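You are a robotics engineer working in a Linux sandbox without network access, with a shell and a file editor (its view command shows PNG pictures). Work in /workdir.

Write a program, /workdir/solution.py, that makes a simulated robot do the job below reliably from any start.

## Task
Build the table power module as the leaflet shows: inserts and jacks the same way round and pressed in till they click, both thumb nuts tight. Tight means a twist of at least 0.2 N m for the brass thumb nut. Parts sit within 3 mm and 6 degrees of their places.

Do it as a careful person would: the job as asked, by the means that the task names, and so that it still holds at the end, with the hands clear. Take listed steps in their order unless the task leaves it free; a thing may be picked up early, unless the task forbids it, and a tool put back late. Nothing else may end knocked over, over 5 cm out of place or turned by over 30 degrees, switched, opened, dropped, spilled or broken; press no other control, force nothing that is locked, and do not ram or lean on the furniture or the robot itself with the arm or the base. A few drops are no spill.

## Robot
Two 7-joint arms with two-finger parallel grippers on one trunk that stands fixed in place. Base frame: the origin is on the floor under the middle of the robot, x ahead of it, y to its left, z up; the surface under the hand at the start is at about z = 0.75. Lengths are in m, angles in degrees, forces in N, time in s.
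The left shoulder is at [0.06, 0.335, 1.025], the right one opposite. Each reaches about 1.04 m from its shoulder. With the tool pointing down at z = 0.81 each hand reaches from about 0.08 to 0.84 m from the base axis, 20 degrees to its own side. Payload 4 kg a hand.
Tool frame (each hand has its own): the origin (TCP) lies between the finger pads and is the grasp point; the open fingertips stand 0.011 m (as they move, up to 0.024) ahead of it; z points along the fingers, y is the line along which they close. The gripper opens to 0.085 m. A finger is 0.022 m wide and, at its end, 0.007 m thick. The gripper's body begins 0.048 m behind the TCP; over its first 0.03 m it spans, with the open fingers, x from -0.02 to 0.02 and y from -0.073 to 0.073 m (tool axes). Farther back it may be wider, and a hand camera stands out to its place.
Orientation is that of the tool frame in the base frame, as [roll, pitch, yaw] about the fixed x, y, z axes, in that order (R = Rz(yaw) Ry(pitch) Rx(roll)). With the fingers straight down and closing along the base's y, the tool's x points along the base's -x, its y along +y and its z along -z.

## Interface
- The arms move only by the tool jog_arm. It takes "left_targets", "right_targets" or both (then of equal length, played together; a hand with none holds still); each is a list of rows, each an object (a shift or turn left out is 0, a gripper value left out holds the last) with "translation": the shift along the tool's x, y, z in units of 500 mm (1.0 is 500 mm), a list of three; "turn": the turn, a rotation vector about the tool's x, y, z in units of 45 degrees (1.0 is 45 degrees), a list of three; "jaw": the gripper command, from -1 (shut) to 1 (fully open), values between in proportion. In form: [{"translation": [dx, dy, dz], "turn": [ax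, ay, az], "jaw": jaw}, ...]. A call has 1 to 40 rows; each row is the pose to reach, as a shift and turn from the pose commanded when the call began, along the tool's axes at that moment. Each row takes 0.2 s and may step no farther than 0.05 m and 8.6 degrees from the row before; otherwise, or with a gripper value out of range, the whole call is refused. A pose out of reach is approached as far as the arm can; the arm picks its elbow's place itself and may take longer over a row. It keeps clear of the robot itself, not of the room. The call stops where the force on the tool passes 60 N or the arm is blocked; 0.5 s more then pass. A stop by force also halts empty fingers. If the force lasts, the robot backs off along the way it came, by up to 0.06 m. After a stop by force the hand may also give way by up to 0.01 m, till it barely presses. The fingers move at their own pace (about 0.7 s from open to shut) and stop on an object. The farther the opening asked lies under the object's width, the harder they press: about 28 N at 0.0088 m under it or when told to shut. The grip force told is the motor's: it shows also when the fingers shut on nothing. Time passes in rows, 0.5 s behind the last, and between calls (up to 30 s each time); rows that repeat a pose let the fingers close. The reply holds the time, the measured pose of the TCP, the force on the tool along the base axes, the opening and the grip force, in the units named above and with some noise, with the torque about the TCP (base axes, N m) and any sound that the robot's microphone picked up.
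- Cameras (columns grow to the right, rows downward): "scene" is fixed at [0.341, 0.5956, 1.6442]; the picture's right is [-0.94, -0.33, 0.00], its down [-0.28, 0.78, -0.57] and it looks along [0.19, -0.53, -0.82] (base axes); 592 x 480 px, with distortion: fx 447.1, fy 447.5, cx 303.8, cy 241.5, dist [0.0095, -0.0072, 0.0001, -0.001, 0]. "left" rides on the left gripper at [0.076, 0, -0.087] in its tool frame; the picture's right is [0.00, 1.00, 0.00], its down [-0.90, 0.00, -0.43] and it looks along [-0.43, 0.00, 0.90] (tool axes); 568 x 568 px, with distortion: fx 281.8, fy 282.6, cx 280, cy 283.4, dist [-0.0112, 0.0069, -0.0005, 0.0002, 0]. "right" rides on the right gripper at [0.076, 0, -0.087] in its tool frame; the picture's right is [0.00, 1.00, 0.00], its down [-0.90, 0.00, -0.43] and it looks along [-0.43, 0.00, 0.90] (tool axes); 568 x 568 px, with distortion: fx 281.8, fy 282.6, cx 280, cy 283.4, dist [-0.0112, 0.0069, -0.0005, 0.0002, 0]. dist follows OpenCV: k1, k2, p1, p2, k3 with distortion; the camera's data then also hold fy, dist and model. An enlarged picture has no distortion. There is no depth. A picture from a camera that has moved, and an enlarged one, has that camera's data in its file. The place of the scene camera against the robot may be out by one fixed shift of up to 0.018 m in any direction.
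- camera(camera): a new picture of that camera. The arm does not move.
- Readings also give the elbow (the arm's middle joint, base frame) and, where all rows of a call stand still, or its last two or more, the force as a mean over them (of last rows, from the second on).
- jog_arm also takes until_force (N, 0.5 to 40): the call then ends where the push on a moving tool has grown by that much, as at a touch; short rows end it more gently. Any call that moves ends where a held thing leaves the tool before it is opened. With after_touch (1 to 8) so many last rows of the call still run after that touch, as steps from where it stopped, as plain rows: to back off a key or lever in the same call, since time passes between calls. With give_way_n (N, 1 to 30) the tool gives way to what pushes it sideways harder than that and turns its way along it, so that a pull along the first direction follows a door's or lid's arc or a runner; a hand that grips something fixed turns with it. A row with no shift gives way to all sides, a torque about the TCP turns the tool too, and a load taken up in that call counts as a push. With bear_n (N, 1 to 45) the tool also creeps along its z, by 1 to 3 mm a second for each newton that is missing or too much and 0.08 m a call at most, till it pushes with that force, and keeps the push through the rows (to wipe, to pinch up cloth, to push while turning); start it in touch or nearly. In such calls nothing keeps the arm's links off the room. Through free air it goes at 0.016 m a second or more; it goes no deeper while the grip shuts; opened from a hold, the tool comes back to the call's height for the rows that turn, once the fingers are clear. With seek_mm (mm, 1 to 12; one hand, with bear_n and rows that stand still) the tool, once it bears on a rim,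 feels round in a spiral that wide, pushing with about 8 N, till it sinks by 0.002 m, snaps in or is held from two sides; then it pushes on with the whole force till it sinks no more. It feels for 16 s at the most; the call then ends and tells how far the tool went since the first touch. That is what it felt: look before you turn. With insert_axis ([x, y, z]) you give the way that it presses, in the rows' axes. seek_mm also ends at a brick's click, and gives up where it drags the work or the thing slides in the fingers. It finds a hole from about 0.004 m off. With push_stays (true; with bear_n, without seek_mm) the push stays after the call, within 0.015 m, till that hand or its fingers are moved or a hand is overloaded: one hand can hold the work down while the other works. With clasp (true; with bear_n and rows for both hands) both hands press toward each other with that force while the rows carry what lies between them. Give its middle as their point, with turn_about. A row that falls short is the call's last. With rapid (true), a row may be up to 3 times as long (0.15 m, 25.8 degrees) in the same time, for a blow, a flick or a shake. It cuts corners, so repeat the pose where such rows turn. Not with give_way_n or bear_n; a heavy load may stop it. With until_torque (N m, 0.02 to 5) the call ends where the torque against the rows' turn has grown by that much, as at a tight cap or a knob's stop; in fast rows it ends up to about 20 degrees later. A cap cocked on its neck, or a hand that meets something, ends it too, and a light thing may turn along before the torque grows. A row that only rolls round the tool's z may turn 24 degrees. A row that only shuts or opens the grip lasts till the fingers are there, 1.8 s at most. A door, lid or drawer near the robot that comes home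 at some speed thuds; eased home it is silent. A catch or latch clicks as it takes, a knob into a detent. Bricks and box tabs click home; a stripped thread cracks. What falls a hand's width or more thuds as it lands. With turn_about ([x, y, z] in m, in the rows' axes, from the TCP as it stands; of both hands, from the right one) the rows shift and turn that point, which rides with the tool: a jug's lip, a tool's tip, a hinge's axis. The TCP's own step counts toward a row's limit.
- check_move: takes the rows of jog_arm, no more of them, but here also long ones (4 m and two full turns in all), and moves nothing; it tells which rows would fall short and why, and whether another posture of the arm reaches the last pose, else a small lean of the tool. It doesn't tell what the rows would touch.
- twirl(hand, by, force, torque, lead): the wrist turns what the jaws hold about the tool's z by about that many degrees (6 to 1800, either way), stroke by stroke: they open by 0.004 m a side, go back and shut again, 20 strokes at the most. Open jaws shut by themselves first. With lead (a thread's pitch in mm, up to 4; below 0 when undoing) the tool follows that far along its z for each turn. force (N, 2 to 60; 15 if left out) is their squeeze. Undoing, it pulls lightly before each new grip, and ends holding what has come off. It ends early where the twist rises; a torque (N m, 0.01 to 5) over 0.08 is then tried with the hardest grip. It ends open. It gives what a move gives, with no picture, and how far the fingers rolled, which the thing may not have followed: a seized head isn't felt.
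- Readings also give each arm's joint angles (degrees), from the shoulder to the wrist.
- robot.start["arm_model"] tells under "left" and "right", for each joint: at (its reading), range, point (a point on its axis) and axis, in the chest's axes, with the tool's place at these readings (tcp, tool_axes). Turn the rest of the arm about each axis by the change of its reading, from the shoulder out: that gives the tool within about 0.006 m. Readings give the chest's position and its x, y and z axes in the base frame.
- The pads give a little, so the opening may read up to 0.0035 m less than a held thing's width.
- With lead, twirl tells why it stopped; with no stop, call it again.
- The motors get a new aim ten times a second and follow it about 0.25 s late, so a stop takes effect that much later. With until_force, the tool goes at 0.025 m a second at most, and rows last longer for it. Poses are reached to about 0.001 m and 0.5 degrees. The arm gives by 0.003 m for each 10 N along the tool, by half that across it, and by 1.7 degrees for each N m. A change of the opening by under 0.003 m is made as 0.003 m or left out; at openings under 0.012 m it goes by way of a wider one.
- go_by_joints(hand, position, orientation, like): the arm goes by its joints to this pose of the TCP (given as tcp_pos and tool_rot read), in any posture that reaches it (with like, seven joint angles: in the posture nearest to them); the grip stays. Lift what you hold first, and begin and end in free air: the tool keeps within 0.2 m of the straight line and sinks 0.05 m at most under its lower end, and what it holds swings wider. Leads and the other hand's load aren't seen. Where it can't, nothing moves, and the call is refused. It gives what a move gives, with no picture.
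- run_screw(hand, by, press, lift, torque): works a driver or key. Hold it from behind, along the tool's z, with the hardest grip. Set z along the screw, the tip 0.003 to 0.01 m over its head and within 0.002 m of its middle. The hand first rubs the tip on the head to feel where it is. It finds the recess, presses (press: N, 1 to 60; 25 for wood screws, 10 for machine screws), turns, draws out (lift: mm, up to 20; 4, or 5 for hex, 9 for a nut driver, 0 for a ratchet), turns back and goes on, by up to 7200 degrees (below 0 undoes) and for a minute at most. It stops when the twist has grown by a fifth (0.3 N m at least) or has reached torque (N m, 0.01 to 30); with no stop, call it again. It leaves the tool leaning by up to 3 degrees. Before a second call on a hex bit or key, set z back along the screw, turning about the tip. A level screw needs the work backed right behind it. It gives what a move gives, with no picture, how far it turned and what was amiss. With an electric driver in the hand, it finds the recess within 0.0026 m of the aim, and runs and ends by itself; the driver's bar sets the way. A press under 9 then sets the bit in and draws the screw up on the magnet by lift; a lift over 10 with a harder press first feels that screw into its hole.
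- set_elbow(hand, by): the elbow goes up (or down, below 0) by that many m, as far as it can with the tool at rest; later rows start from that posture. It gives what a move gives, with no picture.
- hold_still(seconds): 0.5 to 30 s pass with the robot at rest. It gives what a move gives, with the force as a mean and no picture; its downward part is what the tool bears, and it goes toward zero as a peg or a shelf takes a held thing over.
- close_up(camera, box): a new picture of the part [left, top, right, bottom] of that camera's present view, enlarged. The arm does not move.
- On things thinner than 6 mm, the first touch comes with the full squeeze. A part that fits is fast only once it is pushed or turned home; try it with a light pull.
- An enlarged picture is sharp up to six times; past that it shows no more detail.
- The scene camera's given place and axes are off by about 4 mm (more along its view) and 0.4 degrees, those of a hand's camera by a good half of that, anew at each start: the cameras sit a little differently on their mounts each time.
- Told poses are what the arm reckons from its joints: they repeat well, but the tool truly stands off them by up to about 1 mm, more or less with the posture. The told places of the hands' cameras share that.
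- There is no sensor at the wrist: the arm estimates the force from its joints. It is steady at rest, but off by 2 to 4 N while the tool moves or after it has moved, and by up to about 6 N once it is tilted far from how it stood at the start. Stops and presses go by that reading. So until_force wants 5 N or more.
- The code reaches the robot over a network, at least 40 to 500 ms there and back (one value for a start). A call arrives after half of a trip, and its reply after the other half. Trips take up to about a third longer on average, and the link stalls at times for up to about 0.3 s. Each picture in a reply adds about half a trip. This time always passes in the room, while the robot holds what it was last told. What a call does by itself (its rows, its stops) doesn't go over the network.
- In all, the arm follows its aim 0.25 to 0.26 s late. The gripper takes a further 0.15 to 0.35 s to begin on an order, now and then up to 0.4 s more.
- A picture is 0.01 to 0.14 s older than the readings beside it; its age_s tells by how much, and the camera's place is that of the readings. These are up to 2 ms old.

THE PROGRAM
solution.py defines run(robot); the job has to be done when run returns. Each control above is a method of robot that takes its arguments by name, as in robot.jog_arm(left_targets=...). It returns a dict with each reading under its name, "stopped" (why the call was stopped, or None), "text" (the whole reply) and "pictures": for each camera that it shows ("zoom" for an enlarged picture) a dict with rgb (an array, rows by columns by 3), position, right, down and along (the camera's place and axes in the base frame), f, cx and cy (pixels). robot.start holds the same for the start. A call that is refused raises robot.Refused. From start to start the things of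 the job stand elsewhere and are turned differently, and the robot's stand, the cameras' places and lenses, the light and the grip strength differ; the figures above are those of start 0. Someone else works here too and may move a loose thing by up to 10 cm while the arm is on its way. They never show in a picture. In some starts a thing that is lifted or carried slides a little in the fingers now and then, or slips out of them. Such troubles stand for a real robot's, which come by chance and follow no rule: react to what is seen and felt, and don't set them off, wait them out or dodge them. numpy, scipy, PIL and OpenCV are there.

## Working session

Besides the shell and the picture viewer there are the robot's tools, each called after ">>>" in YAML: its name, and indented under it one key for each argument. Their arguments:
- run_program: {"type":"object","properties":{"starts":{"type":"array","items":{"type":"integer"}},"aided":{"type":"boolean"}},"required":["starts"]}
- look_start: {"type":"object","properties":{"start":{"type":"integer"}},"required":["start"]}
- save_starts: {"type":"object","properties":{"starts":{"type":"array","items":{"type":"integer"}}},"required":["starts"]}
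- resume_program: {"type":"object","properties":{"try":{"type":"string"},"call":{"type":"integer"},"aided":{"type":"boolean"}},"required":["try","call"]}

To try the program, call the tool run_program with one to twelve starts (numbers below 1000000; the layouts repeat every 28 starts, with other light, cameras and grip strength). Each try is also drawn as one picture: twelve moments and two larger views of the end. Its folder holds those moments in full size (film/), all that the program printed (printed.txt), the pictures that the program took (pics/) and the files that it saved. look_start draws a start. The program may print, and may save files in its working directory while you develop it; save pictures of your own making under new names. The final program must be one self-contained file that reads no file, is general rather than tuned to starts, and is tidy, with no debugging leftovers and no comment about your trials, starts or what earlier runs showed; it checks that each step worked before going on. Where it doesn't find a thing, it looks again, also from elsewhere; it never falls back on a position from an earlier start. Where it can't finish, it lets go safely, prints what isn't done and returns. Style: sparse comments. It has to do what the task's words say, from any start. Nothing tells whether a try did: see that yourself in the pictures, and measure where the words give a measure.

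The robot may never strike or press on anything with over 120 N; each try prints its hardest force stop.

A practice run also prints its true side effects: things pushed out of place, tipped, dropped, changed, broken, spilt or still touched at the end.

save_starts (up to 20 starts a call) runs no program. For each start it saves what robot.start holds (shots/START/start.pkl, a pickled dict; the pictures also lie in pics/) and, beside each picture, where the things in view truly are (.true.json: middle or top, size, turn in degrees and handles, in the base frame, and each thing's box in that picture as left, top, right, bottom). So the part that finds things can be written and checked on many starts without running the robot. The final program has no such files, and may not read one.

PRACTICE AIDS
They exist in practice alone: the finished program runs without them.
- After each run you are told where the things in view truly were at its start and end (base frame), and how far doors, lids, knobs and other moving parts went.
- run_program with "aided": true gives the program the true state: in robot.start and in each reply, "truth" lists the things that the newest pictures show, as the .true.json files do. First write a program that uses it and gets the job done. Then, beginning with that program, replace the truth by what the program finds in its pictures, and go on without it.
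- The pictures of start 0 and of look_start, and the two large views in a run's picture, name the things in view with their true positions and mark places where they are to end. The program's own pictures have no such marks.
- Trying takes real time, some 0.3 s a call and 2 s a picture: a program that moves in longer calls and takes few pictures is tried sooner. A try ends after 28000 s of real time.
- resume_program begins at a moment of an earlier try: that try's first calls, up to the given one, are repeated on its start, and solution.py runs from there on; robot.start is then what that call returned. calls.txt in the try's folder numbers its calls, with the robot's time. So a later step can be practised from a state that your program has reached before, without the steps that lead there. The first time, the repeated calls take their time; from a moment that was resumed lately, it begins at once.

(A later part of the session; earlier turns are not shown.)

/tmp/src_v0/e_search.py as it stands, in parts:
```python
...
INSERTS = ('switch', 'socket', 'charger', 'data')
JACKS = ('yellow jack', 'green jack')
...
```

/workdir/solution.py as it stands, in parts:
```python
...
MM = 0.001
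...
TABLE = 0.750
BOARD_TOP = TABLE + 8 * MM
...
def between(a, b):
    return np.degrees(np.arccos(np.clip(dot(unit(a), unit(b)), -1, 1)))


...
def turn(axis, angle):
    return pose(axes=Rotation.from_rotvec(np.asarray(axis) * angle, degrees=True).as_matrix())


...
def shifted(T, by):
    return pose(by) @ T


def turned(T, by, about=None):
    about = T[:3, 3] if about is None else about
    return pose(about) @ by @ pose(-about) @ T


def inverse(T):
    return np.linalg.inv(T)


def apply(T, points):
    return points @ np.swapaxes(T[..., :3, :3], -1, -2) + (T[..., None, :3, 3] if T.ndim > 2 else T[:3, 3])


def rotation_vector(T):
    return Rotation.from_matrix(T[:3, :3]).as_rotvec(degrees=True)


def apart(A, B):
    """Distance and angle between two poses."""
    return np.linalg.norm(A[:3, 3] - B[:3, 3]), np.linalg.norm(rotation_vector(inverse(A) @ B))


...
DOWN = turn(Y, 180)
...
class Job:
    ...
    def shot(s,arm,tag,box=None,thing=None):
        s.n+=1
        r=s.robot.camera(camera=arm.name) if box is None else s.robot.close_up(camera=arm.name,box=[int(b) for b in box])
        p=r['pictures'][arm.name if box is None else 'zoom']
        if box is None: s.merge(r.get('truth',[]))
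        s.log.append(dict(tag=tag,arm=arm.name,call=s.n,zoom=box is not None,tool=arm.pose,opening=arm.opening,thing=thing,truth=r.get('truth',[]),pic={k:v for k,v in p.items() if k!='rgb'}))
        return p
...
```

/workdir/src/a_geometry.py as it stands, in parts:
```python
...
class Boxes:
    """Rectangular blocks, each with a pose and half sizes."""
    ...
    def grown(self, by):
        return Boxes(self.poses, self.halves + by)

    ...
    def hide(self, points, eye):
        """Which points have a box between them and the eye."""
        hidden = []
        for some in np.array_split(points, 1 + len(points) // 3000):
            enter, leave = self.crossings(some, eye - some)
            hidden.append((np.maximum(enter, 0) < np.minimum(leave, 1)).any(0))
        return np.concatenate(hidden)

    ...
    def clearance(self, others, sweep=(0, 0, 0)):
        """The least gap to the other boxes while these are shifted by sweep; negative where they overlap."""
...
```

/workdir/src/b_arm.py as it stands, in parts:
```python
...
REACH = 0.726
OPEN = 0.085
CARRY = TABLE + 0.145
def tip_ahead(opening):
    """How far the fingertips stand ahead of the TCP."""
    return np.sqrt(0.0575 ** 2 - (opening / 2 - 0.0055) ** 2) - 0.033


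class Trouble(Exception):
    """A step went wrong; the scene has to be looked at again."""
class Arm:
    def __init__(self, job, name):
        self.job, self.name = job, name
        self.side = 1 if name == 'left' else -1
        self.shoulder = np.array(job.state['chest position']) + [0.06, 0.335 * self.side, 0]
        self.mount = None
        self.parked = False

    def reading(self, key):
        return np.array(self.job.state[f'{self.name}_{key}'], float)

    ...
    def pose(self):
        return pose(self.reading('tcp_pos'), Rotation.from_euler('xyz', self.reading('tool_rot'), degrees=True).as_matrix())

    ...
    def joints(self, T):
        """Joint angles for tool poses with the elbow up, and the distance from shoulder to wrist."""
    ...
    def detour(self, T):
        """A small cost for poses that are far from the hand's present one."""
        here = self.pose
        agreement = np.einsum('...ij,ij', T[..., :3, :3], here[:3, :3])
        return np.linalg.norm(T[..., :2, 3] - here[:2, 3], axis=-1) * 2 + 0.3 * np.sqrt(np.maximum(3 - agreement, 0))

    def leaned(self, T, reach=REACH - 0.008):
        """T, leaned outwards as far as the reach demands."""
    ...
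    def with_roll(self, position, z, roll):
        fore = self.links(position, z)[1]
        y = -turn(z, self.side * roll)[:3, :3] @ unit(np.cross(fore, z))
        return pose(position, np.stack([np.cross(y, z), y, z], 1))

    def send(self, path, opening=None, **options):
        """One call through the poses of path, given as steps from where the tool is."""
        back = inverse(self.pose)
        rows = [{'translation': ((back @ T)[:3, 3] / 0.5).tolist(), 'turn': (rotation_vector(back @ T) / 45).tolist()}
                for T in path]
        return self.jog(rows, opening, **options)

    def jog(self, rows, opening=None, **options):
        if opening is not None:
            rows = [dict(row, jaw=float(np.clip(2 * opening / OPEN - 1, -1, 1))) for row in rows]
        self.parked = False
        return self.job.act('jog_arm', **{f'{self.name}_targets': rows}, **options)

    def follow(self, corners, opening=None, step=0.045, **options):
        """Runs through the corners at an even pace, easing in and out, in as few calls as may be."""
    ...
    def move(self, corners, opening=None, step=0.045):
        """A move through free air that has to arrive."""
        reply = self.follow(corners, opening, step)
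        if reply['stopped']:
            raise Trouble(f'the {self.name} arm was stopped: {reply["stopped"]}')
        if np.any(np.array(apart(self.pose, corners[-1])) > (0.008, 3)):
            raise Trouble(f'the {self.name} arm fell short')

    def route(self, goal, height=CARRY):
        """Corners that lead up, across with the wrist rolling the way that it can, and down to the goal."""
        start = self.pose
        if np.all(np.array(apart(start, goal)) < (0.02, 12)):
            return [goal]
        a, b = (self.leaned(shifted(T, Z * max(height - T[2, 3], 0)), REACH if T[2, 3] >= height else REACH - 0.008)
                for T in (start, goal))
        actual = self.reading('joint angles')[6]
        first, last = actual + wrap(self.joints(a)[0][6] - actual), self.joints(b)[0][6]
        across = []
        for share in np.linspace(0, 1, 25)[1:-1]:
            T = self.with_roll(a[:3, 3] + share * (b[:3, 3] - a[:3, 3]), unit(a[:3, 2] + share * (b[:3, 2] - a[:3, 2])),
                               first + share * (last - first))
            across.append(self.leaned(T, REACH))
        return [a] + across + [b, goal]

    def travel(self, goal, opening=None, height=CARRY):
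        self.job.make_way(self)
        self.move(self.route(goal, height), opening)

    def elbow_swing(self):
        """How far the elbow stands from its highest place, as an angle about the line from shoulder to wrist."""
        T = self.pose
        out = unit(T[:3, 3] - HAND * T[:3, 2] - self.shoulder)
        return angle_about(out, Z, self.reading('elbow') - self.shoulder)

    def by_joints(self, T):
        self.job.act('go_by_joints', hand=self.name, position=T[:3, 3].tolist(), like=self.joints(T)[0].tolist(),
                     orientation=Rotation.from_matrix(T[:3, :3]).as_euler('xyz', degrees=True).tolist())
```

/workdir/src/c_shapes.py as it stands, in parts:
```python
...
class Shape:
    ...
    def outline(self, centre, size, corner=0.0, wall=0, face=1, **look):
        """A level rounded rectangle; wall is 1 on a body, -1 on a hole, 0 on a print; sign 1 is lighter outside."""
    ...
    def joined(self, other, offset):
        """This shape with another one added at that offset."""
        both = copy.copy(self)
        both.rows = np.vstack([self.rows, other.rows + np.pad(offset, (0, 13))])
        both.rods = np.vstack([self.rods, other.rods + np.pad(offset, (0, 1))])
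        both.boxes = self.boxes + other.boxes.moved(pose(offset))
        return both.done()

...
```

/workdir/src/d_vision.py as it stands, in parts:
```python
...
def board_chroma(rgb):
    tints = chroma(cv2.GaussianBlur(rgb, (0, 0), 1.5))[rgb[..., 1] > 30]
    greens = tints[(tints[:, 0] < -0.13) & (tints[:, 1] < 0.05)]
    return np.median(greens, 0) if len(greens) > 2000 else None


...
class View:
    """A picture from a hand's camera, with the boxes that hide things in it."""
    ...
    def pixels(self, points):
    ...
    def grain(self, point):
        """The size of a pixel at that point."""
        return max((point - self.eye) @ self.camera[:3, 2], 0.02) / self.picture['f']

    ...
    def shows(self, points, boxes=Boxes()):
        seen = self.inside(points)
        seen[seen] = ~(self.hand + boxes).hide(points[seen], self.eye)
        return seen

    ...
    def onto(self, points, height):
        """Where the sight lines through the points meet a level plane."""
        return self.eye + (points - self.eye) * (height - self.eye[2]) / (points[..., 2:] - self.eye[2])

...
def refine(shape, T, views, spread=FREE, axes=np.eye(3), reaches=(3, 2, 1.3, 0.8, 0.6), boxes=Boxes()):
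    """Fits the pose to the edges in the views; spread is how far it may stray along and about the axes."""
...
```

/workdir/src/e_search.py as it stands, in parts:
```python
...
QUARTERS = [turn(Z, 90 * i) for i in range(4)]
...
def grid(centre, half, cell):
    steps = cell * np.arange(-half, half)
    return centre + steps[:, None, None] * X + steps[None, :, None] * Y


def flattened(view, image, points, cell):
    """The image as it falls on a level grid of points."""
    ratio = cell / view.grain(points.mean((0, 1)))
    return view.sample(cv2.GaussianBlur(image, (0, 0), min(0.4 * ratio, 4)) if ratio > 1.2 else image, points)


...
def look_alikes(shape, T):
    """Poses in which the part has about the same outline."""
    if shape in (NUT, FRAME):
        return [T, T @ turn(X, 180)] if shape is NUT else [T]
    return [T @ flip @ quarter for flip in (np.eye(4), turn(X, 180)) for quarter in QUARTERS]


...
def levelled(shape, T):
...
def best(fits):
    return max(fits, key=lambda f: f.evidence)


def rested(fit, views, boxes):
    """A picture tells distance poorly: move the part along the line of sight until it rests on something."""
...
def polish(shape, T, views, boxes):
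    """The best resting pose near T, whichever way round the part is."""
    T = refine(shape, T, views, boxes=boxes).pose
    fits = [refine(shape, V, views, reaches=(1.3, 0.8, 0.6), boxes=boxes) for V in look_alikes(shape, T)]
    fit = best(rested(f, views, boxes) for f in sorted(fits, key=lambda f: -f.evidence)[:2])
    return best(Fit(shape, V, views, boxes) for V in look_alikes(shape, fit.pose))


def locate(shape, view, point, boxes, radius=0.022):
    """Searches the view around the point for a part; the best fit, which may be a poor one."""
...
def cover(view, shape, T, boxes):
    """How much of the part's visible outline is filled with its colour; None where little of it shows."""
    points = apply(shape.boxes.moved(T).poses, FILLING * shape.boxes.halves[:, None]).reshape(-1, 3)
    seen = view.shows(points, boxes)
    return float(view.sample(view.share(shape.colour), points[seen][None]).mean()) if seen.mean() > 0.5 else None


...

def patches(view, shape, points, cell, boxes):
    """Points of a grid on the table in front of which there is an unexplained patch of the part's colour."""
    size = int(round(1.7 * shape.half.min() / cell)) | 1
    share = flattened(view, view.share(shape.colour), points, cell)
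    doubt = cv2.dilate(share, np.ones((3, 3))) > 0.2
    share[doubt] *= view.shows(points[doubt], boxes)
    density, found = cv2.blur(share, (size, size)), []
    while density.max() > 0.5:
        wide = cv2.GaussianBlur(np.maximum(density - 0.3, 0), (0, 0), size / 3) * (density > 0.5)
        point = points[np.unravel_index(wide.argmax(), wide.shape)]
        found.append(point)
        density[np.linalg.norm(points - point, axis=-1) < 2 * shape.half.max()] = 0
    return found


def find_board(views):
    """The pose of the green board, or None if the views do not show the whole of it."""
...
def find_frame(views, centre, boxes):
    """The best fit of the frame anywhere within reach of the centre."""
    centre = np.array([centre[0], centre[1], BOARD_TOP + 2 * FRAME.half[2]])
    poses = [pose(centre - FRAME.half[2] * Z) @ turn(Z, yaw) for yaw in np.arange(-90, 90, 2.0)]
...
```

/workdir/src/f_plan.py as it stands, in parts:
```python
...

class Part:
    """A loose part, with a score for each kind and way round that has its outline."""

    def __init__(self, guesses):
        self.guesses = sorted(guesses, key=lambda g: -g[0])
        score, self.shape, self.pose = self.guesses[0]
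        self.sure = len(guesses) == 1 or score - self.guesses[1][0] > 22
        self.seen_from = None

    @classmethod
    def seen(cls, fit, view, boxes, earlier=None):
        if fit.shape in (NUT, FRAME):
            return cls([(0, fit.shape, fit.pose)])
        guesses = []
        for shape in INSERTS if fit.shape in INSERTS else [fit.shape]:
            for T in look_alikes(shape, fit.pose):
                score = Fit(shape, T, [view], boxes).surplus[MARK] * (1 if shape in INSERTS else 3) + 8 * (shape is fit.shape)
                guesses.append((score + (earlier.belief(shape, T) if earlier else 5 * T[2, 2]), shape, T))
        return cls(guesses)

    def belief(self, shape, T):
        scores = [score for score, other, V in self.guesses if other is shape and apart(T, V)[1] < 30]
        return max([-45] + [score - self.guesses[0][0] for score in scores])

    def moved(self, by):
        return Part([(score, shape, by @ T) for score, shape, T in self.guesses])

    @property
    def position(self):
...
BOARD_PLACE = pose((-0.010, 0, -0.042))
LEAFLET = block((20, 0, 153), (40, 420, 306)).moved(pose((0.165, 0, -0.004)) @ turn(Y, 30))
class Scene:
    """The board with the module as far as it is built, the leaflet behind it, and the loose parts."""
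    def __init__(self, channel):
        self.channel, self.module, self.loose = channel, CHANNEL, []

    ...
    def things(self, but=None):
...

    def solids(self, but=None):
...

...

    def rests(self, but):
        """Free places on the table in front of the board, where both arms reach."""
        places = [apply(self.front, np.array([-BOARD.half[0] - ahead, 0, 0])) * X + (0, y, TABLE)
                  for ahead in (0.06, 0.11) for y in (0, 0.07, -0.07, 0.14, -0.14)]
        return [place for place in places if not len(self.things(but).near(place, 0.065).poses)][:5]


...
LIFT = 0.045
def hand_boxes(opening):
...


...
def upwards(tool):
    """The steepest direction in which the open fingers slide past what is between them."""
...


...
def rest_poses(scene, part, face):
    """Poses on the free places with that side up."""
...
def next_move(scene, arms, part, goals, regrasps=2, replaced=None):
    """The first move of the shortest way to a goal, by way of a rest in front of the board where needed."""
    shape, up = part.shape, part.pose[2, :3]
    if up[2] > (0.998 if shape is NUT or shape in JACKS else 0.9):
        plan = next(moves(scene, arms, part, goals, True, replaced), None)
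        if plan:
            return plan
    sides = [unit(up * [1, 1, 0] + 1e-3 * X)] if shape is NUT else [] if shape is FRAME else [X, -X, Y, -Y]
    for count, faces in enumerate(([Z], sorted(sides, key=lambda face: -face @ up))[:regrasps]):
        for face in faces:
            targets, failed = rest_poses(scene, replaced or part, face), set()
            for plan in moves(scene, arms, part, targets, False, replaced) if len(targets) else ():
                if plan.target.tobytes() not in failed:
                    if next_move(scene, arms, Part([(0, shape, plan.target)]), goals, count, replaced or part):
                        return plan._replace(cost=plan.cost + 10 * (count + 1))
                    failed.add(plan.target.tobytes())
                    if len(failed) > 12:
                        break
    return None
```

```bash
cd /workdir && python3 - <<'E'
s=open('/workdir/src/f_plan.py').read()
a=s.index('class Part:'); b=s.index('    def belief(')
s=s[:a]+'''class Part:
    """A loose part, with a score for each kind and way round that has its outline."""

    def __init__(self, guesses, looks=0):
        self.guesses, self.looks = sorted(guesses, key=lambda g: -g[0]), looks
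        score, self.shape, self.pose = self.guesses[0]
        self.sure = len(guesses) == 1 or score - self.guesses[1][0] > 26

    @classmethod
    def seen(cls, fit, view, boxes, earlier=None):
        guesses = []
        for shape in INSERTS if fit.shape in INSERTS else [fit.shape]:
            for T in [fit.pose] if shape in (NUT, FRAME) else look_alikes(shape, fit.pose):
                body, marks = Fit(shape, T, [view], boxes).surplus
                # Glare can wipe out a print, so marks that are not seen count for little.
                score = max(marks, -20) + 4 * (shape is fit.shape) if shape in INSERTS else max(3 * marks, -20) + body
                prior = earlier.belief(shape, T) if earlier else 12 * T[2, 2] * (shape in INSERTS)
                guesses.append((score + prior, shape, T))
        return cls(guesses, earlier.looks + 1 if earlier else 0)

'''+s[b:]
s=s.replace("""    if up[2] > (0.998 if shape is NUT or shape in JACKS else 0.9):
""","""    if goals is not None and part.sure and up[2] > (0.998 if shape is NUT or shape in JACKS else 0.9):
""")
s=s.replace("""                    if next_move(scene, arms, Part([(0, shape, plan.target)]), goals, count, replaced or part):
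""","""                    moved = Part([(0, shape, plan.target)])
                    if goals is None or next_move(scene, arms, moved, goals, count, replaced or part):
""")
s=s.replace('''"""The first move of the shortest way to a goal, by way of a rest in front of the board where needed."""''','''"""The first move of the shortest way to a goal (without goals: to any rest in front of the board)."""''')
open('/workdir/src/f_plan.py','w').write(s)

s=open('/workdir/src/b_arm.py').read()
s=s.replace("""        self.mount = None
        self.parked = False
""","""        self.mount, self.board_tint = np.eye(4), None
        self.parked, self.load, self.idle = False, None, 0.0
""")
s=s.replace('''    def route(self, goal''','''    def creep(self, corners, opening=None, limit=8, step=0.005):
        """A slow move that ends at a touch; tells whether it arrived."""
        for _ in range(3):
            before = self.pose
            reply = self.follow(corners, opening, step, until_force=limit)
            if not reply['stopped'] or apart(self.pose, corners[-1])[0] < 1.5 * MM:
                return True
            if apart(self.pose, before)[0] < 2 * MM:
                break
            corners = corners[-1:]
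        return False

    def rise(self, height, opening=None):
        return self.send([shifted(self.pose, height * Z)], opening)

    def grip(self, opening):
        self.jog([{}], opening)

    def bear(self, force, rows, **options):
        """Pushes straight down with that force."""
        self.jog([{}] * rows, bear_n=force, insert_axis=(-self.pose[2, :3]).tolist(), **options)

    def relax(self):
        """Takes back a push, so that nothing jumps when the fingers open."""
        for _ in range(4):
            push = self.force[2] - self.idle
            if push < 3.5:
                return
            self.rise(min(push / 1500, 0.025))

    def route(self, goal''')
s=s.replace('''        self.move(self.route(goal, height), opening)
''','''        self.move(self.route(goal, height), opening)
        if abs(self.elbow_swing()) > 35:
            self.job.act('set_elbow', hand=self.name, by=0.3)
        self.idle = self.force[2]
''')
open('/workdir/src/b_arm.py','w').write(s)
E
cat > src/g_job.py <<'E'


# ---------------------------------------------------------------- the job

LOOKOUTS = ((-0.06, 0.23), (-0.24, 0.12), (-0.08, 0.42), (-0.02, 0.04))
RIVALS = {SWITCH: [SWITCH], CHARGER: [CHARGER], SOCKET: [SOCKET], DATA: [DATA],
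          JACKS[0]: [JACKS[0], NUT], NUT: [NUT, JACKS[0]], JACKS[1]: [JACKS[1]]}


def facing_down(position, yaw=180, lean=0):
    return pose(position) @ turn(Y, -lean) @ turn(Z, yaw) @ DOWN


def convincing(fit, view, boxes):
    share = cover(view, fit.shape, fit.pose, boxes)
    if fit.shape is FRAME:
        return fit.body > 0.7 and fit.evidence > 200
    if fit.shape in INSERTS:
        return share is not None and share > 0.3 and fit.body > 0.5 and fit.evidence > 35
    return share is not None and share > 0.55 and fit.evidence > 22


class Job:
    def __init__(self, robot):
        self.robot, self.state = robot, robot.start
        self.arms = [Arm(self, 'left'), Arm(self, 'right')]
        self.scene, self.steps, self.clicks, self.dismissed = None, list(STEPS), 0, []

    def call(self, control, **arguments):
        try:
            reply = getattr(self.robot, control)(**arguments)
        except self.robot.Refused as refusal:
            raise Trouble(f'{control} was refused: {refusal}') from None
        self.clicks += reply['text'].count('snap')
        trace(self, control, arguments, reply)  # dbg
        return reply

    def act(self, control, **arguments):
        self.state = self.call(control, **arguments)
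        return self.state

    def park(self, arm):
        if not arm.parked:
            arm.move(arm.route(facing_down((0.36, 0.56 * arm.side, 1.0), 180 + 30 * arm.side)))
            arm.parked = True

    def make_way(self, arm):
        for other in self.arms:
            if other is not arm and other.load is None:
                self.park(other)

    # ---- looking

    def picture(self, arm):
        picture = self.call('camera', camera=arm.name)['pictures'][arm.name]
        return View(picture, arm.pose, arm.opening, arm.mount, arm.board_tint)

    def close_up(self, arm, view, point, size):
        """An enlarged picture of about that width round the point."""
        limits = np.array(view.rgb.shape[1::-1])
        slant = np.linalg.norm(point - view.eye) / (view.grain(point) * view.picture['f'])
        half = int(np.clip(size / 2 / view.grain(point) * slant, 47, limits.min() // 2 - 1))
        middle = np.clip(view.pixels(point), half, limits - half).astype(int)
        picture = self.call('close_up', camera=arm.name, box=[*(middle - half).tolist(), *(middle + half).tolist()])
        return View(picture['pictures']['zoom'], arm.pose, arm.opening, arm.mount, arm.board_tint)

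    def find_channel(self):
        for x, y in ((0.56, 0.05), (0.46, 0.0), (0.60, -0.08), (0.58, 0.16)):
            for arm in self.arms:
                arm.by_joints(arm.leaned(facing_down((x, y + 0.25 * arm.side, 1.12), lean=9)))
            views = [self.picture(arm) for arm in self.arms]
            for arm, view in zip(self.arms, views):
                arm.board_tint = view.board = board_chroma(view.rgb)
            board = None if any(view.board is None for view in views) else find_board(views)
            if board is not None:
                fit = refine(CHANNEL, board @ inverse(BOARD_PLACE), views, LEVEL, reaches=(8, 5, 3, 2))
                if fit.body > 0.3:
                    self.scene = Scene(fit.pose)
                    return views
        raise Trouble('the board with the channel was not found')

    def calibrate(self, arm, first_view):
        scene, views = self.scene, [first_view]
        middle = scene.channel[:3, 3]
        for yaw in (180 + 90 * arm.side, 180, 180 - 90 * arm.side):
            arm.travel(arm.leaned(facing_down(middle + (-0.04 * (yaw == 180), 0.06 * arm.side, 0.134), yaw)))
            views.append(self.picture(arm))
            views.append(self.close_up(arm, views[-1], middle + 0.12 * arm.side * Y, 0.16))
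        arm.mount, scene.channel, _ = calibrate(views, scene.channel, scene.board)
        note(self, 'cal', arm.name, arm.mount[:3, 3] / MM, rotation_vector(arm.mount), scene.channel[:3, 3] / MM, [round(Fit(CHANNEL, scene.channel, [v]).body, 2) for v in views])  # dbg

    def register(self, views, boxes):
        """Where the module stands as these views show it."""
        scene = self.scene
        for reaches in ((3, 2, 1.3, 0.8, 0.6), (12, 8, 5, 3, 2, 1.3, 0.8, 0.6)):
            fit = refine(scene.module, scene.channel, views, (0.02, 0.02, 0.0003, 0.01, 0.01, 2), reaches=reaches, boxes=boxes)
            note(self, 'register', (fit.pose - scene.channel)[:3, 3] / MM, rotation_vector(fit.pose), round(fit.body, 2), round(fit.mark, 2))  # dbg
            if fit.body > 0.42:
                scene.channel = levelled(CHANNEL, shifted(fit.pose, Z * (scene.channel[2, 3] - fit.pose[2, 3])))
                return fit.pose
        raise Trouble('the channel was not seen clearly')

    def examine(self, arm, view, shapes, point, earlier=None, radius=0.022):
        """Looks closely at a place and notes the part that is there, if any."""
        boxes = self.scene.solids()
        close = self.close_up(arm, view, point, 2 * radius + (0.05 if shapes[0] in INSERTS else 0.02))
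        fits = [locate(shape, close, point, boxes, radius) for shape in shapes]
        if earlier:
            fits.append(polish(earlier.shape, earlier.pose, [close], boxes.near(point, 0.12)))
        fit = best(fits)
        note(self, 'examine', fit.shape.name, fit.pose[:3, 3] / MM, 'tilt %.0f' % between(fit.pose[:3, 2], Z), 'body %.2f mark %.2f ev %.0f' % (fit.body, fit.mark, fit.evidence), cover(close, fit.shape, fit.pose, boxes))  # dbg
        keep(self, close, fit.shape, fit.pose)  # dbg
        if not convincing(fit, close, boxes) or len(self.scene.things().near(fit.pose[:3, 3], 3 * MM).poses):
            return None
        same = earlier and np.linalg.norm(earlier.position - fit.pose[:3, 3]) < 0.015
        self.scene.loose.append(Part.seen(fit, close, boxes, earlier if same else None))
        note(self, '  is', self.scene.loose[-1].shape.name, [round(g[0]) for g in self.scene.loose[-1].guesses[:3]])  # dbg
        return self.scene.loose[-1]

    def examine_frame(self, view, earlier=None):
        scene = self.scene
        boxes = scene.solids().grown(MM)
        for attempt in range(0 if earlier else 1, 2):
            start = find_frame([view], scene.channel[:3, 3], boxes).pose if attempt else earlier.pose
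            fit = rested(refine(FRAME, start, [view], (0.02, 0.02, 0.004, 2, 4, 30), start[:3, :3], boxes=boxes), [view], scene.solids())
            note(self, 'frame', fit.pose[:3, 3] / MM, rotation_vector(fit.pose), round(fit.body, 2), round(fit.evidence))  # dbg
            keep(self, view, FRAME, fit.pose)  # dbg
            if convincing(fit, view, boxes):
                scene.loose.append(Part([(0, FRAME, fit.pose)]))
                return scene.loose[-1]
        return None

    def observe(self, arm, focus=None, margin=0.12):
        """Brings the loose parts up to date from where the hand is; returns the focus as it is now seen."""
        scene, view = self.scene, self.picture(arm)
        wanted = [shape for shape, _ in self.steps]
        around, reach = (focus.position, 0.17) if focus else (view.eye * (1, 1, 0) + TABLE * Z, 0.5)
        for part in list(scene.loose):
            share = cover(view, part.shape, part.pose, scene.solids(part))
            if part is focus or (share is not None and share < 0.4):
                scene.loose.remove(part)
                note(self, 'gone', part.shape.name, share) if part is not focus else 0  # dbg
        if focus and focus.shape is FRAME:
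            focus = self.examine_frame(view, focus)
        elif focus:
            focus = self.examine(arm, view, RIVALS[focus.shape], focus.position, focus)
        if FRAME in wanted and not self.known(FRAME):
            self.examine_frame(view)
        cell = 3 * MM
        points = grid(around * (1, 1, 0) + TABLE * Z, int(reach / cell), cell)
        near = np.all(np.abs(apply(inverse(scene.board), points.reshape(-1, 3)))[:, :2] < BOARD.half[:2] + margin, 1)
        for shape in {shape.colour: shape for shape in RIVALS if shape in wanted}.values():
            for point in patches(view, shape, points, near.reshape(points.shape[:2]), cell, scene.explained(shape)):
                point = view.onto(point, BOARD_TOP + shape.half.min())
                if not scene.things().grown(4 * MM).hide(point[None], view.eye)[0] \
                        and not any(colour == shape.colour and np.linalg.norm(point - p) < 0.025 for colour, p in self.dismissed):
                    if not self.examine(arm, view, [s for s in RIVALS[shape] if s in wanted], point):
                        self.dismissed.append((shape.colour, point))
        return focus

    def known(self, shape):
        return [part for part in self.scene.loose if part.shape is shape]

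    def look_out(self, arm, x, y, margin=0.12):
        place = self.scene.board[:3, 3] * (1, 1, 0) + (x, y * arm.side, 1.12)
        arm.travel(arm.leaned(facing_down(place, lean=9)), OPEN)
        self.dismissed = []
        self.observe(arm, margin=margin)

    def find(self, shape):
        """The loose parts of that kind; looks round, ever more widely, if none is known."""
        for (number, (x, y)), arm in itertools.product(enumerate(LOOKOUTS), sorted(self.arms, key=lambda a: a.parked)):
            if self.known(shape):
                break
            self.look_out(arm, x, y, 0.25 if number else 0.12)
        if not self.known(shape):
            raise Trouble(f'the {shape.name} was not found')
        return self.known(shape)

    def other_view(self, part):
        """An arm and a pose from which to see the part, with the camera far from where it is now."""
        options, obstacles = [], self.scene.obstacles()
        for arm, yaw in itertools.product(self.arms, range(45, 316, 45)):
            T = arm.leaned(facing_down(part.position + 0.15 * Z, yaw))
            if np.isfinite(arm.strain(T)) and hand_boxes(OPEN).moved(T).clearance(obstacles) > 0.01:
                away = min(np.linalg.norm((T - arm.pose)[:3, 0]), 1.5) * (not arm.parked)
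                options.append((away - between(T[:3, 2], -Z) / 20 - arm.strain(T), arm, T))
        if not options:
            raise Trouble(f'the {part.shape.name} is out of reach')
        return max(options, key=lambda o: o[0])[1:]

    # ---- taking and putting down

    def choose(self, shape, goals):
        """The best next move for a part of that kind or, if it is hemmed in, for a neighbour."""
        scene, parts = self.scene, self.find(shape)
        plans = [plan for plan in (next_move(scene, self.arms, part, goals) for part in parts) if plan]
        if plans or parts[0].looks == 0:
            return min(plans, key=lambda plan: plan.cost, default=None)
        reach = 0.1 + shape.half.max()
        neighbours = [part for part in scene.loose if part.shape is not shape and len(part.boxes.near(parts[0].position, reach).poses)]
        neighbours.sort(key=lambda part: part.boxes.clearance(parts[0].boxes))
        return next(filter(None, (next_move(scene, self.arms, part, None) for part in neighbours)), None)

    def approach(self, shape, goals):
        """Brings a hand over the part and returns a plan that was made from a close look at it."""
        fresh = None
        for _ in range(9):
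            plan = self.choose(shape, goals)
            part = plan.part if plan else self.known(shape)[0]
            if plan and not (part.shape in INSERTS and not part.sure and part.looks == 1):
                arm, tool = plan.arm, part.pose @ plan.grasp
                hover = arm.leaned(shifted(tool, 0.10 * upwards(tool)))
                note(self, 'plan', part.shape.name, arm.name, 'final' if plan.final else plan.target[:3, 3] / MM, 'tilts %.0f %.0f' % tuple(between((T @ plan.grasp)[:3, 2], -Z) for T in (part.pose, plan.target)), 'cost %.1f' % plan.cost, plan.opening - plan.width, arm.joints(tool)[0].round())  # dbg
                if part is fresh and np.all(np.array(apart(arm.pose, hover)) < (0.03, 25)):
                    return plan
            else:
                arm, hover = self.other_view(part)
            arm.travel(hover, max(0.05, plan.opening) if plan else OPEN)
            fresh = self.observe(arm, part)
        raise Trouble(f'no way was found to take the {shape.name}')

    def take(self, plan):
        arm, part = plan.arm, plan.part
        tool = part.pose @ plan.grasp
        way = upwards(tool)
        arm.move([shifted(tool, (LIFT + 0.01) * way)], plan.opening)
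        self.scene.loose.remove(part)
        if not arm.creep([shifted(tool, LIFT * way), tool]):
            raise Trouble(f'the fingers met something beside the {part.shape.name}')
        tool = arm.pose
        arm.grip(0)
        note(self, 'grip', arm.opening, plan.width, (inverse(part.pose @ plan.grasp) @ arm.pose)[:3, 3] / MM)  # dbg
        if not -0.004 < arm.opening - plan.width < 0.003:
            raise Trouble(f'the {part.shape.name} was missed')
        held = inverse(plan.grasp)
        held[[0, 2], 3] = (inverse(tool) @ part.pose)[[0, 2], 3]
        arm.load = Part([(0, part.shape, held)])

    def check_load(self, arm):
        if arm.opening < 2 * np.abs(arm.load.pose[1, :3]) @ arm.load.shape.half * (1 if arm.load.shape is not NUT else 0.6) - 0.005:
            raise Trouble(f'the {arm.load.shape.name} slipped out')

    def carry(self, arm, tool):
        """Takes the load to a place over that pose of the tool."""
        arm.travel(arm.leaned(shifted(tool, max(CARRY - tool[2, 3], 0.06) * Z)))
        self.check_load(arm)

    def let_go(self, arm, slack=0.008):
        arm.relax()
        arm.grip(min(arm.opening + slack, OPEN))
        arm.load = None
        arm.move([arm.leaned(shifted(arm.pose, 0.05 * upwards(arm.pose)), REACH)])

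    def put_down(self, arm, target):
        tool = target @ inverse(arm.load.pose)
        self.carry(arm, tool)
        arm.move([shifted(tool, 0.03 * Z)])
        arm.creep([shifted(tool, -0.5 * MM * Z)], limit=6, step=0.004)
        self.check_load(arm)
        placed = arm.pose @ arm.load.pose
        self.let_go(arm, 0.012)
        return placed

    # ---- fitting

    def aim(self, arm, goal):
        """Looks at the load and at the module; returns the pose of the tool that puts the load in place."""
        scene, load = self.scene, arm.load
        place = inverse(scene.channel) @ goal
        self.carry(arm, goal @ inverse(load.pose))
        view, expected = self.picture(arm), arm.pose @ load.pose
        if load.shape is FRAME:
            return self.aim_frame(arm, view, place)
        views = [view, self.close_up(arm, view, goal[:3, 3], 0.15)]
        close = self.close_up(arm, view, expected[:3, 3], 2.2 * np.linalg.norm(load.shape.half) + 0.01)
        fit = self.held(load.shape, expected, [close], arm.pose)
        load.pose = inverse(arm.pose) @ fit.pose
        goal = self.register(views, load.shape.boxes.moved(fit.pose).grown(2 * MM) + scene.things()) @ place
        keep(self, views[1], scene.module, goal @ inverse(place))  # dbg
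        if load.shape is not NUT and best(Fit(load.shape, fit.pose @ Q, [close]) for Q in QUARTERS).evidence > fit.evidence + 8:
            raise Trouble(f'the {load.shape.name} is the wrong way round in the hand')
        return goal @ inverse(load.pose)

    def held(self, shape, expected, views, tool):
        """Fits the load, taking it to have slid in the fingers only where the pictures clearly say so."""
        firm = refine(shape, expected, views, (0.002, 0.001, 2e-5, 0.01, 0.02, 0.02), tool[:3, :3])
        starts = [shifted(turned(expected, turn(tool[:3, 1], pitch)), slide * tool[:3, 2])
                  for pitch, slide in ((0, 0), (10, 0.002), (-10, 0.002), (0, 0.005))]
        slid = best(refine(shape, T, views, (0.01, 0.001, 0.01, 0.01, 20, 0.02), tool[:3, :3], (5, 3, 2, 1.3, 0.8, 0.6)) for T in starts)
        for f in (firm, slid):  # dbg
            note(self, 'held', tool[:3, :3].T @ (f.pose - expected)[:3, 3] / MM, tool[:3, :3].T @ rotation_vector(f.pose @ inverse(expected)), 'body %.2f mark %.2f ev %.0f' % (f.body, f.mark, f.evidence))  # dbg
        fit = slid if slid.evidence > 1.12 * firm.evidence + 2 else firm
        keep(self, views[-1], shape, fit.pose)  # dbg
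        if fit.evidence < 10 or apart(fit.pose, expected)[1] > 14:
            raise Trouble(f'the {shape.name} has shifted in the fingers')
        return fit

    def aim_frame(self, arm, own_view, place):
        """The hand's own camera cannot see the frame's ends, so the other hand's camera helps."""
        scene, helper = self.scene, self.arms[arm.side > 0]
        expected = arm.pose @ arm.load.pose
        end = expected[:3, 3] + STUD * MM * helper.side * Y
        helper.travel(helper.leaned(facing_down(end * (1, 1, 0) + (-0.03, 0.11 * helper.side, 0.96), 180 + 90 * helper.side)), OPEN)
        view = self.picture(helper)
        views = [view, self.close_up(helper, view, end - 0.02 * Z, 0.16)]
        self.park(helper)
        frame, hand = FRAME.boxes.moved(expected).grown(4 * MM), hand_boxes(arm.opening).moved(arm.pose).grown(5 * MM)
        theirs = self.register(views, frame + hand + scene.things())
        own = self.register([own_view], frame + scene.things())
        for view in views:
            view.camera, view.hand = own @ inverse(theirs) @ view.camera, view.hand + hand
        fit = self.held(FRAME, expected, [own_view] + views, arm.pose)
        arm.load.pose = inverse(arm.pose) @ fit.pose
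        return own @ place @ inverse(arm.load.pose)

    def lower(self, arm, goal, rim, catch):
        """Feeds the load over a rim, that high above its place, down to where it catches."""
        for _ in range(3):
            tool = self.aim(arm, goal)
            arm.move([shifted(tool, (rim + 0.007) * Z)])
            arm.creep([shifted(tool, (rim + 0.005) * Z), shifted(tool, (catch - MM) * Z)], step=0.0025)
            note(self, 'lowered', (arm.pose - tool)[:3, 3] / MM, arm.force)  # dbg
            if arm.pose[2, 3] - tool[2, 3] > catch + 0.004:
                arm.bear(10, 5, seek_mm=4)
                note(self, 'sought', (arm.pose - tool)[:3, 3] / MM, arm.force)  # dbg
            self.check_load(arm)
            if arm.pose[2, 3] - tool[2, 3] < catch + 0.004:
                return tool
            arm.relax()
        raise Trouble(f'the {arm.load.shape.name} does not go on')

    def holds_fast(self, arm):
        """A light pull."""
        before = arm.pose[2, 3]
        arm.rise(0.005)
        fast = arm.pose[2, 3] - before < 0.0015
        arm.rise(-0.005)
        return fast

    def press_in(self, arm, goal):
        shape, clicks = arm.load.shape, self.clicks
        tool = self.lower(arm, goal, 0.026 if shape in INSERTS else 0.016, 0.002)
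        for force in (28, 38):
            if self.clicks == clicks:
                arm.bear(force, 8)
                note(self, 'pressed', (arm.pose - tool)[:3, 3] / MM, arm.force, self.clicks - clicks)  # dbg
        arm.relax()
        done = self.clicks > clicks or (arm.pose[2, 3] < tool[2, 3] + MM and self.holds_fast(arm))
        self.let_go(arm)
        if not done:
            raise Trouble(f'the {shape.name} did not click')

    def lay_frame(self, arm, goal):
        tool = self.lower(arm, goal, 0.028, 0)
        self.let_go(arm)

    def roll(self, arm, angle, start=0.0, sink=(0.0, 0.0)):
        """Rows that roll the tool about its axis."""
        shares = np.linspace(0, 1, int(abs(angle) / 23.5) + 2)[1:]
        return [{'turn': [0, 0, (start + share * angle) / 45],
                 'translation': [0, 0, (sink[0] + share * (sink[1] - sink[0])) / 0.5]} for share in shares]

    def screw_on(self, arm, goal):
        travel, grip_height = 0.006, 0.0025 + tip_ahead(0.026) - NUT.half[2]
        tool = self.lower(arm, goal, 0.016, travel)
        stud = (tool @ arm.load.pose)[:3, 3]
        arm.relax()
        arm.grip(0.033)
        arm.load = None
        start = arm.with_roll(stud + (grip_height + travel + 0.012) * Z, -Z, -150 * arm.side)
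        arm.move(arm.route(start, 0))
        arm.move([shifted(start, -0.012 * Z)])
        arm.grip(0)
        for stroke in range(14):
            if abs(arm.opening - 0.0255) > 0.002:
                raise Trouble('the thumb nut was lost on its stud')
            sink = float(np.clip(arm.pose[2, 3] - stud[2] - grip_height, 0, 0.3 / 360 * 1.0))
            if stroke >= 8:
                arm.jog(self.roll(arm, 280, sink=(0, sink)))
                if self.is_tight(arm):
                    arm.move([shifted(arm.pose, 0.05 * Z)])
                    return
                arm.jog([{'translation': [0, 0, -0.02]}] + self.roll(arm, -290, sink=(-0.01, -0.01)) + [{'turn': [0, 0, -290 / 45]}, {'turn': [0, 0, -290 / 45], 'jaw': -1}])
                continue
            rows = self.roll(arm, 300, sink=(0.001, sink + 0.001))
            rows += [dict(rows[-1], jaw=2 * 0.032 / OPEN - 1), dict(rows[-1], translation=[0, 0, -0.02])]
            rows += self.roll(arm, -300, 300, (-0.01, -0.01))
            rows += [{'translation': [0, 0, sink / 0.5]}] * 2 + [{'translation': [0, 0, sink / 0.5], 'jaw': -1}]
            arm.jog(rows)
            note(self, 'stroke', stroke, (arm.pose[:3, 3] - stud) / MM, arm.reading('joint angles')[6], arm.opening, arm.force, arm.reading('torque'), round(arm.elbow_swing()))  # dbg
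        raise Trouble('the thumb nut does not get tight')

    def is_tight(self, arm):
        """Twists on in small steps and compares the torque with that of the opened hand; ends open."""
        twists = []
        for _ in range(5):
            arm.jog([{'turn': [0, 0, 2 / 45]}] * 3)
            twists.append(arm.reading('torque')[2])
        arm.jog([{}] * 3, 0.032)
        note(self, 'twists', np.array(twists), arm.reading('torque')[2])  # dbg
        return np.sort(twists)[-2] - arm.reading('torque')[2] > 0.25

    # ---- the steps

    def install(self, shape, place):
        for _ in range(7):
            goal = self.scene.channel @ pose(np.array(place) * MM)
            yaws = {FRAME: (0, 180), NUT: range(0, 360, 30)}.get(shape, (0,))
            plan = self.approach(shape, np.array([goal @ turn(Z, yaw) for yaw in yaws]))
            self.take(plan)
            if plan.final:
                return {FRAME: self.lay_frame, NUT: self.screw_on}.get(shape, self.press_in)(plan.arm, plan.target)
            placed = self.put_down(plan.arm, plan.target)
            self.scene.loose.append(plan.part.moved(placed @ inverse(plan.part.pose)))
        raise Trouble(f'the {shape.name} could not be turned the right way')

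    def free_hands(self):
        """Puts down what a hand still holds and lifts the hands off the work."""
        for arm in self.arms:
            if arm.load is not None and arm.opening > 0.008:
                try:
                    held = arm.pose @ arm.load.pose
                    targets = rest_poses(self.scene, Part([(0, arm.load.shape, held)]), held[2, :3])
                    strain = arm.strain(targets @ inverse(arm.load.pose)) + arm.detour(targets @ inverse(arm.load.pose))
                    placed = self.put_down(arm, targets[strain.argmin()])
                    self.scene.loose.append(Part([(0, shape, placed)]))
                except Trouble as trouble:
                    print(f'Could not put down: {trouble}')
            if arm.pose[2, 3] < CARRY - 0.01 or arm.load is not None:
                self.let_go(arm, 0.01)

    def work(self):
        views = self.find_channel()
        for arm, view in zip(self.arms, views):
            self.calibrate(arm, view)
            self.look_out(arm, *LOOKOUTS[0])
        while self.steps:
            shape, place = self.steps[0]
            for attempt in range(6):
                try:
                    self.install(shape, place)
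                    break
                except Trouble as trouble:
                    print(f'Trying again: {trouble}')
                    note(self, 'TROUBLE', trouble)  # dbg
                    self.free_hands()
            else:
                return
            note(self, 'DONE', shape.name)  # dbg
            self.scene.module = self.scene.module.joined(shape, np.array(place) * MM)
            del self.steps[0]


def run(robot):
    job = Job(robot)
    try:
        job.work()
    except Trouble as trouble:
        print(f'Giving up: {trouble}')
    finally:  # dbg
        finish(job)  # dbg
    for arm in job.arms:
        job.park(arm)
    print('Not done: ' + ', '.join(shape.name for shape, _ in job.steps) if job.steps else 'The module is built.')
E
python3 - <<'E'
s=open('/workdir/src/e_search.py').read()
s=s.replace("def patches(view, shape, points, cell, boxes):","def patches(view, shape, points, allowed, cell, boxes):")
s=s.replace("share = flattened(view, view.share(shape.colour), points, cell)\n","share = flattened(view, view.share(shape.colour), points, cell) * allowed\n")
s=s.replace("    doubt = cv2.dilate(share, np.ones((3, 3))) > 0.2\n    share[doubt] *= view.shows(points[doubt], boxes)\n","    coloured = share > 0.1\n    share[coloured] *= view.shows(points[coloured], boxes)\n")
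open('/workdir/src/e_search.py','w').write(s)
s=open('/workdir/src/f_plan.py').read()
s=s.replace('''    def rests(self, but):''','''    def explained(self, shape):
        """What hides the table or accounts for a patch of that part's colour."""
        built = sum((other.boxes.moved(pose(place)) for other, place in self.built if other.colour == shape.colour), Boxes())
        module = self.module.boxes if shape.colour == 'grey' else built
        return (module.moved(self.channel) + self.things()).grown(4 * MM) + LEAFLET.moved(self.front).grown(5 * MM)

    def add(self, shape, place):
        self.built.append((shape, place))
        self.module = self.module.joined(shape, place)

    def rests(self, but):''')
s=s.replace("self.channel, self.module, self.loose = channel, CHANNEL, []","self.channel, self.module, self.built, self.loose = channel, CHANNEL, [], []")
open('/workdir/src/f_plan.py','w').write(s)
s=open('/workdir/src/g_job.py').read()
s=s.replace("self.scene.module = self.scene.module.joined(shape, np.array(place) * MM)","self.scene.add(shape, np.array(place) * MM)")
s=s.replace("""                    held = arm.pose @ arm.load.pose
""","""                    shape, held = arm.load.shape, arm.pose @ arm.load.pose
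""")
open('/workdir/src/g_job.py','w').write(s)
E
cat > tools/debug.py <<'E'


import pickle as _pk, time as _tm
_LOG=open('log.txt','w'); _KEEP=[]; _N=[0,0]
np.set_printoptions(suppress=True,precision=2,linewidth=250)
def note(job,*a):
    print('%4.0f #%d'%(job.state['clock'],_N[0]),*[round(float(x),4) if isinstance(x,(float,np.floating)) else x for x in a],file=_LOG,flush=True)
def trace(job,control,arguments,reply):
    _N[0]+=1
    if control in('camera','close_up'): _N[1]+=1
    std=('stops so','clock','left_','right_','chest','left joints','right joints')
    ex=[l[:140] for l in reply['text'].split('\n') if not l.startswith(std)] if control not in('camera','close_up') else [l for l in reply['text'].split('\n') if 'heard' in l]
    if ex: note(job,'   >',control,ex)
def keep(job,view,shape,T):
    _KEEP.append(dict(call=_N[0],n=_N[1],shape=shape.name,built=len(job.scene.built),T=T,camera=view.camera,tool=view.tool,board=view.board,channel=job.scene.channel,hand=(view.hand.poses,view.hand.halves),pic={k:v for k,v in view.picture.items() if k!='rgb'}))
    _pk.dump(_KEEP,open('keep.pkl','wb'))
def finish(job):
    note(job,'END cpu %.0f'%_tm.process_time())
E
cat > tools/build.sh <<'E'
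#!/bin/bash
# build.sh dev|final [extra file]
cd /workdir
if [ "$1" = final ]; then cat src/[a-z]_*.py | grep -v '# dbg$' > solution.py; else cat src/[a-z]_*.py tools/debug.py $2 > solution.py; fi
python3 -m py_compile solution.py && wc -l solution.py
E
chmod +x tools/build.sh; tools/build.sh dev; python3 -m pyflakes solution.py 2>&1 | head
```

```text
1622 solution.py
python3.13: No module named pyflakes
```

>>> run_program:
  starts: [196,197]

```text
start 196: the program ran to its end; ended at 519 s after 251 calls; force stops 0; side effects: none; picture: runs/015_start196/film.png
truly, at the start (base frame, m): face frame middle [0.492, 0.05, 0.764], turned -90.0 degrees; switch insert middle [0.698, 0.12, 0.777], turned -63.0 degrees; socket insert middle [0.632, 0.375, 0.777], turned -59.0 degrees; socket insert middle [0.763, 0.309, 0.775], turned -55.0 degrees; socket insert middle [0.523, 0.315, 0.777], turned -121.0 degrees; charger insert middle [0.531, 0.446, 0.777], turned 119.0 degrees; data insert middle [0.674, -0.275, 0.777], turned 29.0 degrees; yellow data jack middle [0.631, -0.346, 0.765], turned -116.0 degrees; green data jack middle [0.497, -0.265, 0.765], turned -60.0 degrees; brass thumb nut middle [0.461, 0.384, 0.765], turned -110.0 degrees; brass thumb nut middle [0.607, -0.191, 0.765], turned -131.0 degrees; power module channel middle [0.607, 0.059, 0.791], turned -90.0 degrees; green work board middle [0.597, 0.05, 0.754], turned -90.0 degrees
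truly, at the end (base frame, m): face frame middle [0.492, 0.05, 0.764], turned -90.0 degrees; switch insert middle [0.607, 0.17, 0.789], turned -90.0 degrees; socket insert middle [0.632, 0.375, 0.777], turned -59.0 degrees; socket insert middle [0.607, 0.122, 0.789], turned -90.0 degrees; socket insert middle [0.523, 0.315, 0.777], turned -121.0 degrees; charger insert middle [0.531, 0.446, 0.777], turned 119.0 degrees; data insert middle [0.674, -0.275, 0.777], turned 29.0 degrees; yellow data jack middle [0.631, -0.346, 0.765], turned -116.0 degrees; green data jack middle [0.497, -0.265, 0.765], turned -66.0 degrees; brass thumb nut middle [0.461, 0.384, 0.765], turned -110.0 degrees; brass thumb nut middle [0.607, -0.191, 0.765], turned -131.0 degrees; wireless charging pad middle [0.61, -0.575, 0.755], turned -90.0 degrees; mobile phone middle [0.6, -0.715, 0.754], turned -6.0 degrees
Trying again: the socket insert was not found
Trying again: the socket insert was not found
Trying again: the socket insert was not found
Trying again: the socket insert was not found
Trying again: the socket insert was not found
Trying again: the socket insert was not found
Not done: socket insert, socket insert, charger insert, data insert, yellow jack, green jack, face frame, thumb nut, thumb nut

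start 197: the simulator could not run this start; take another
```

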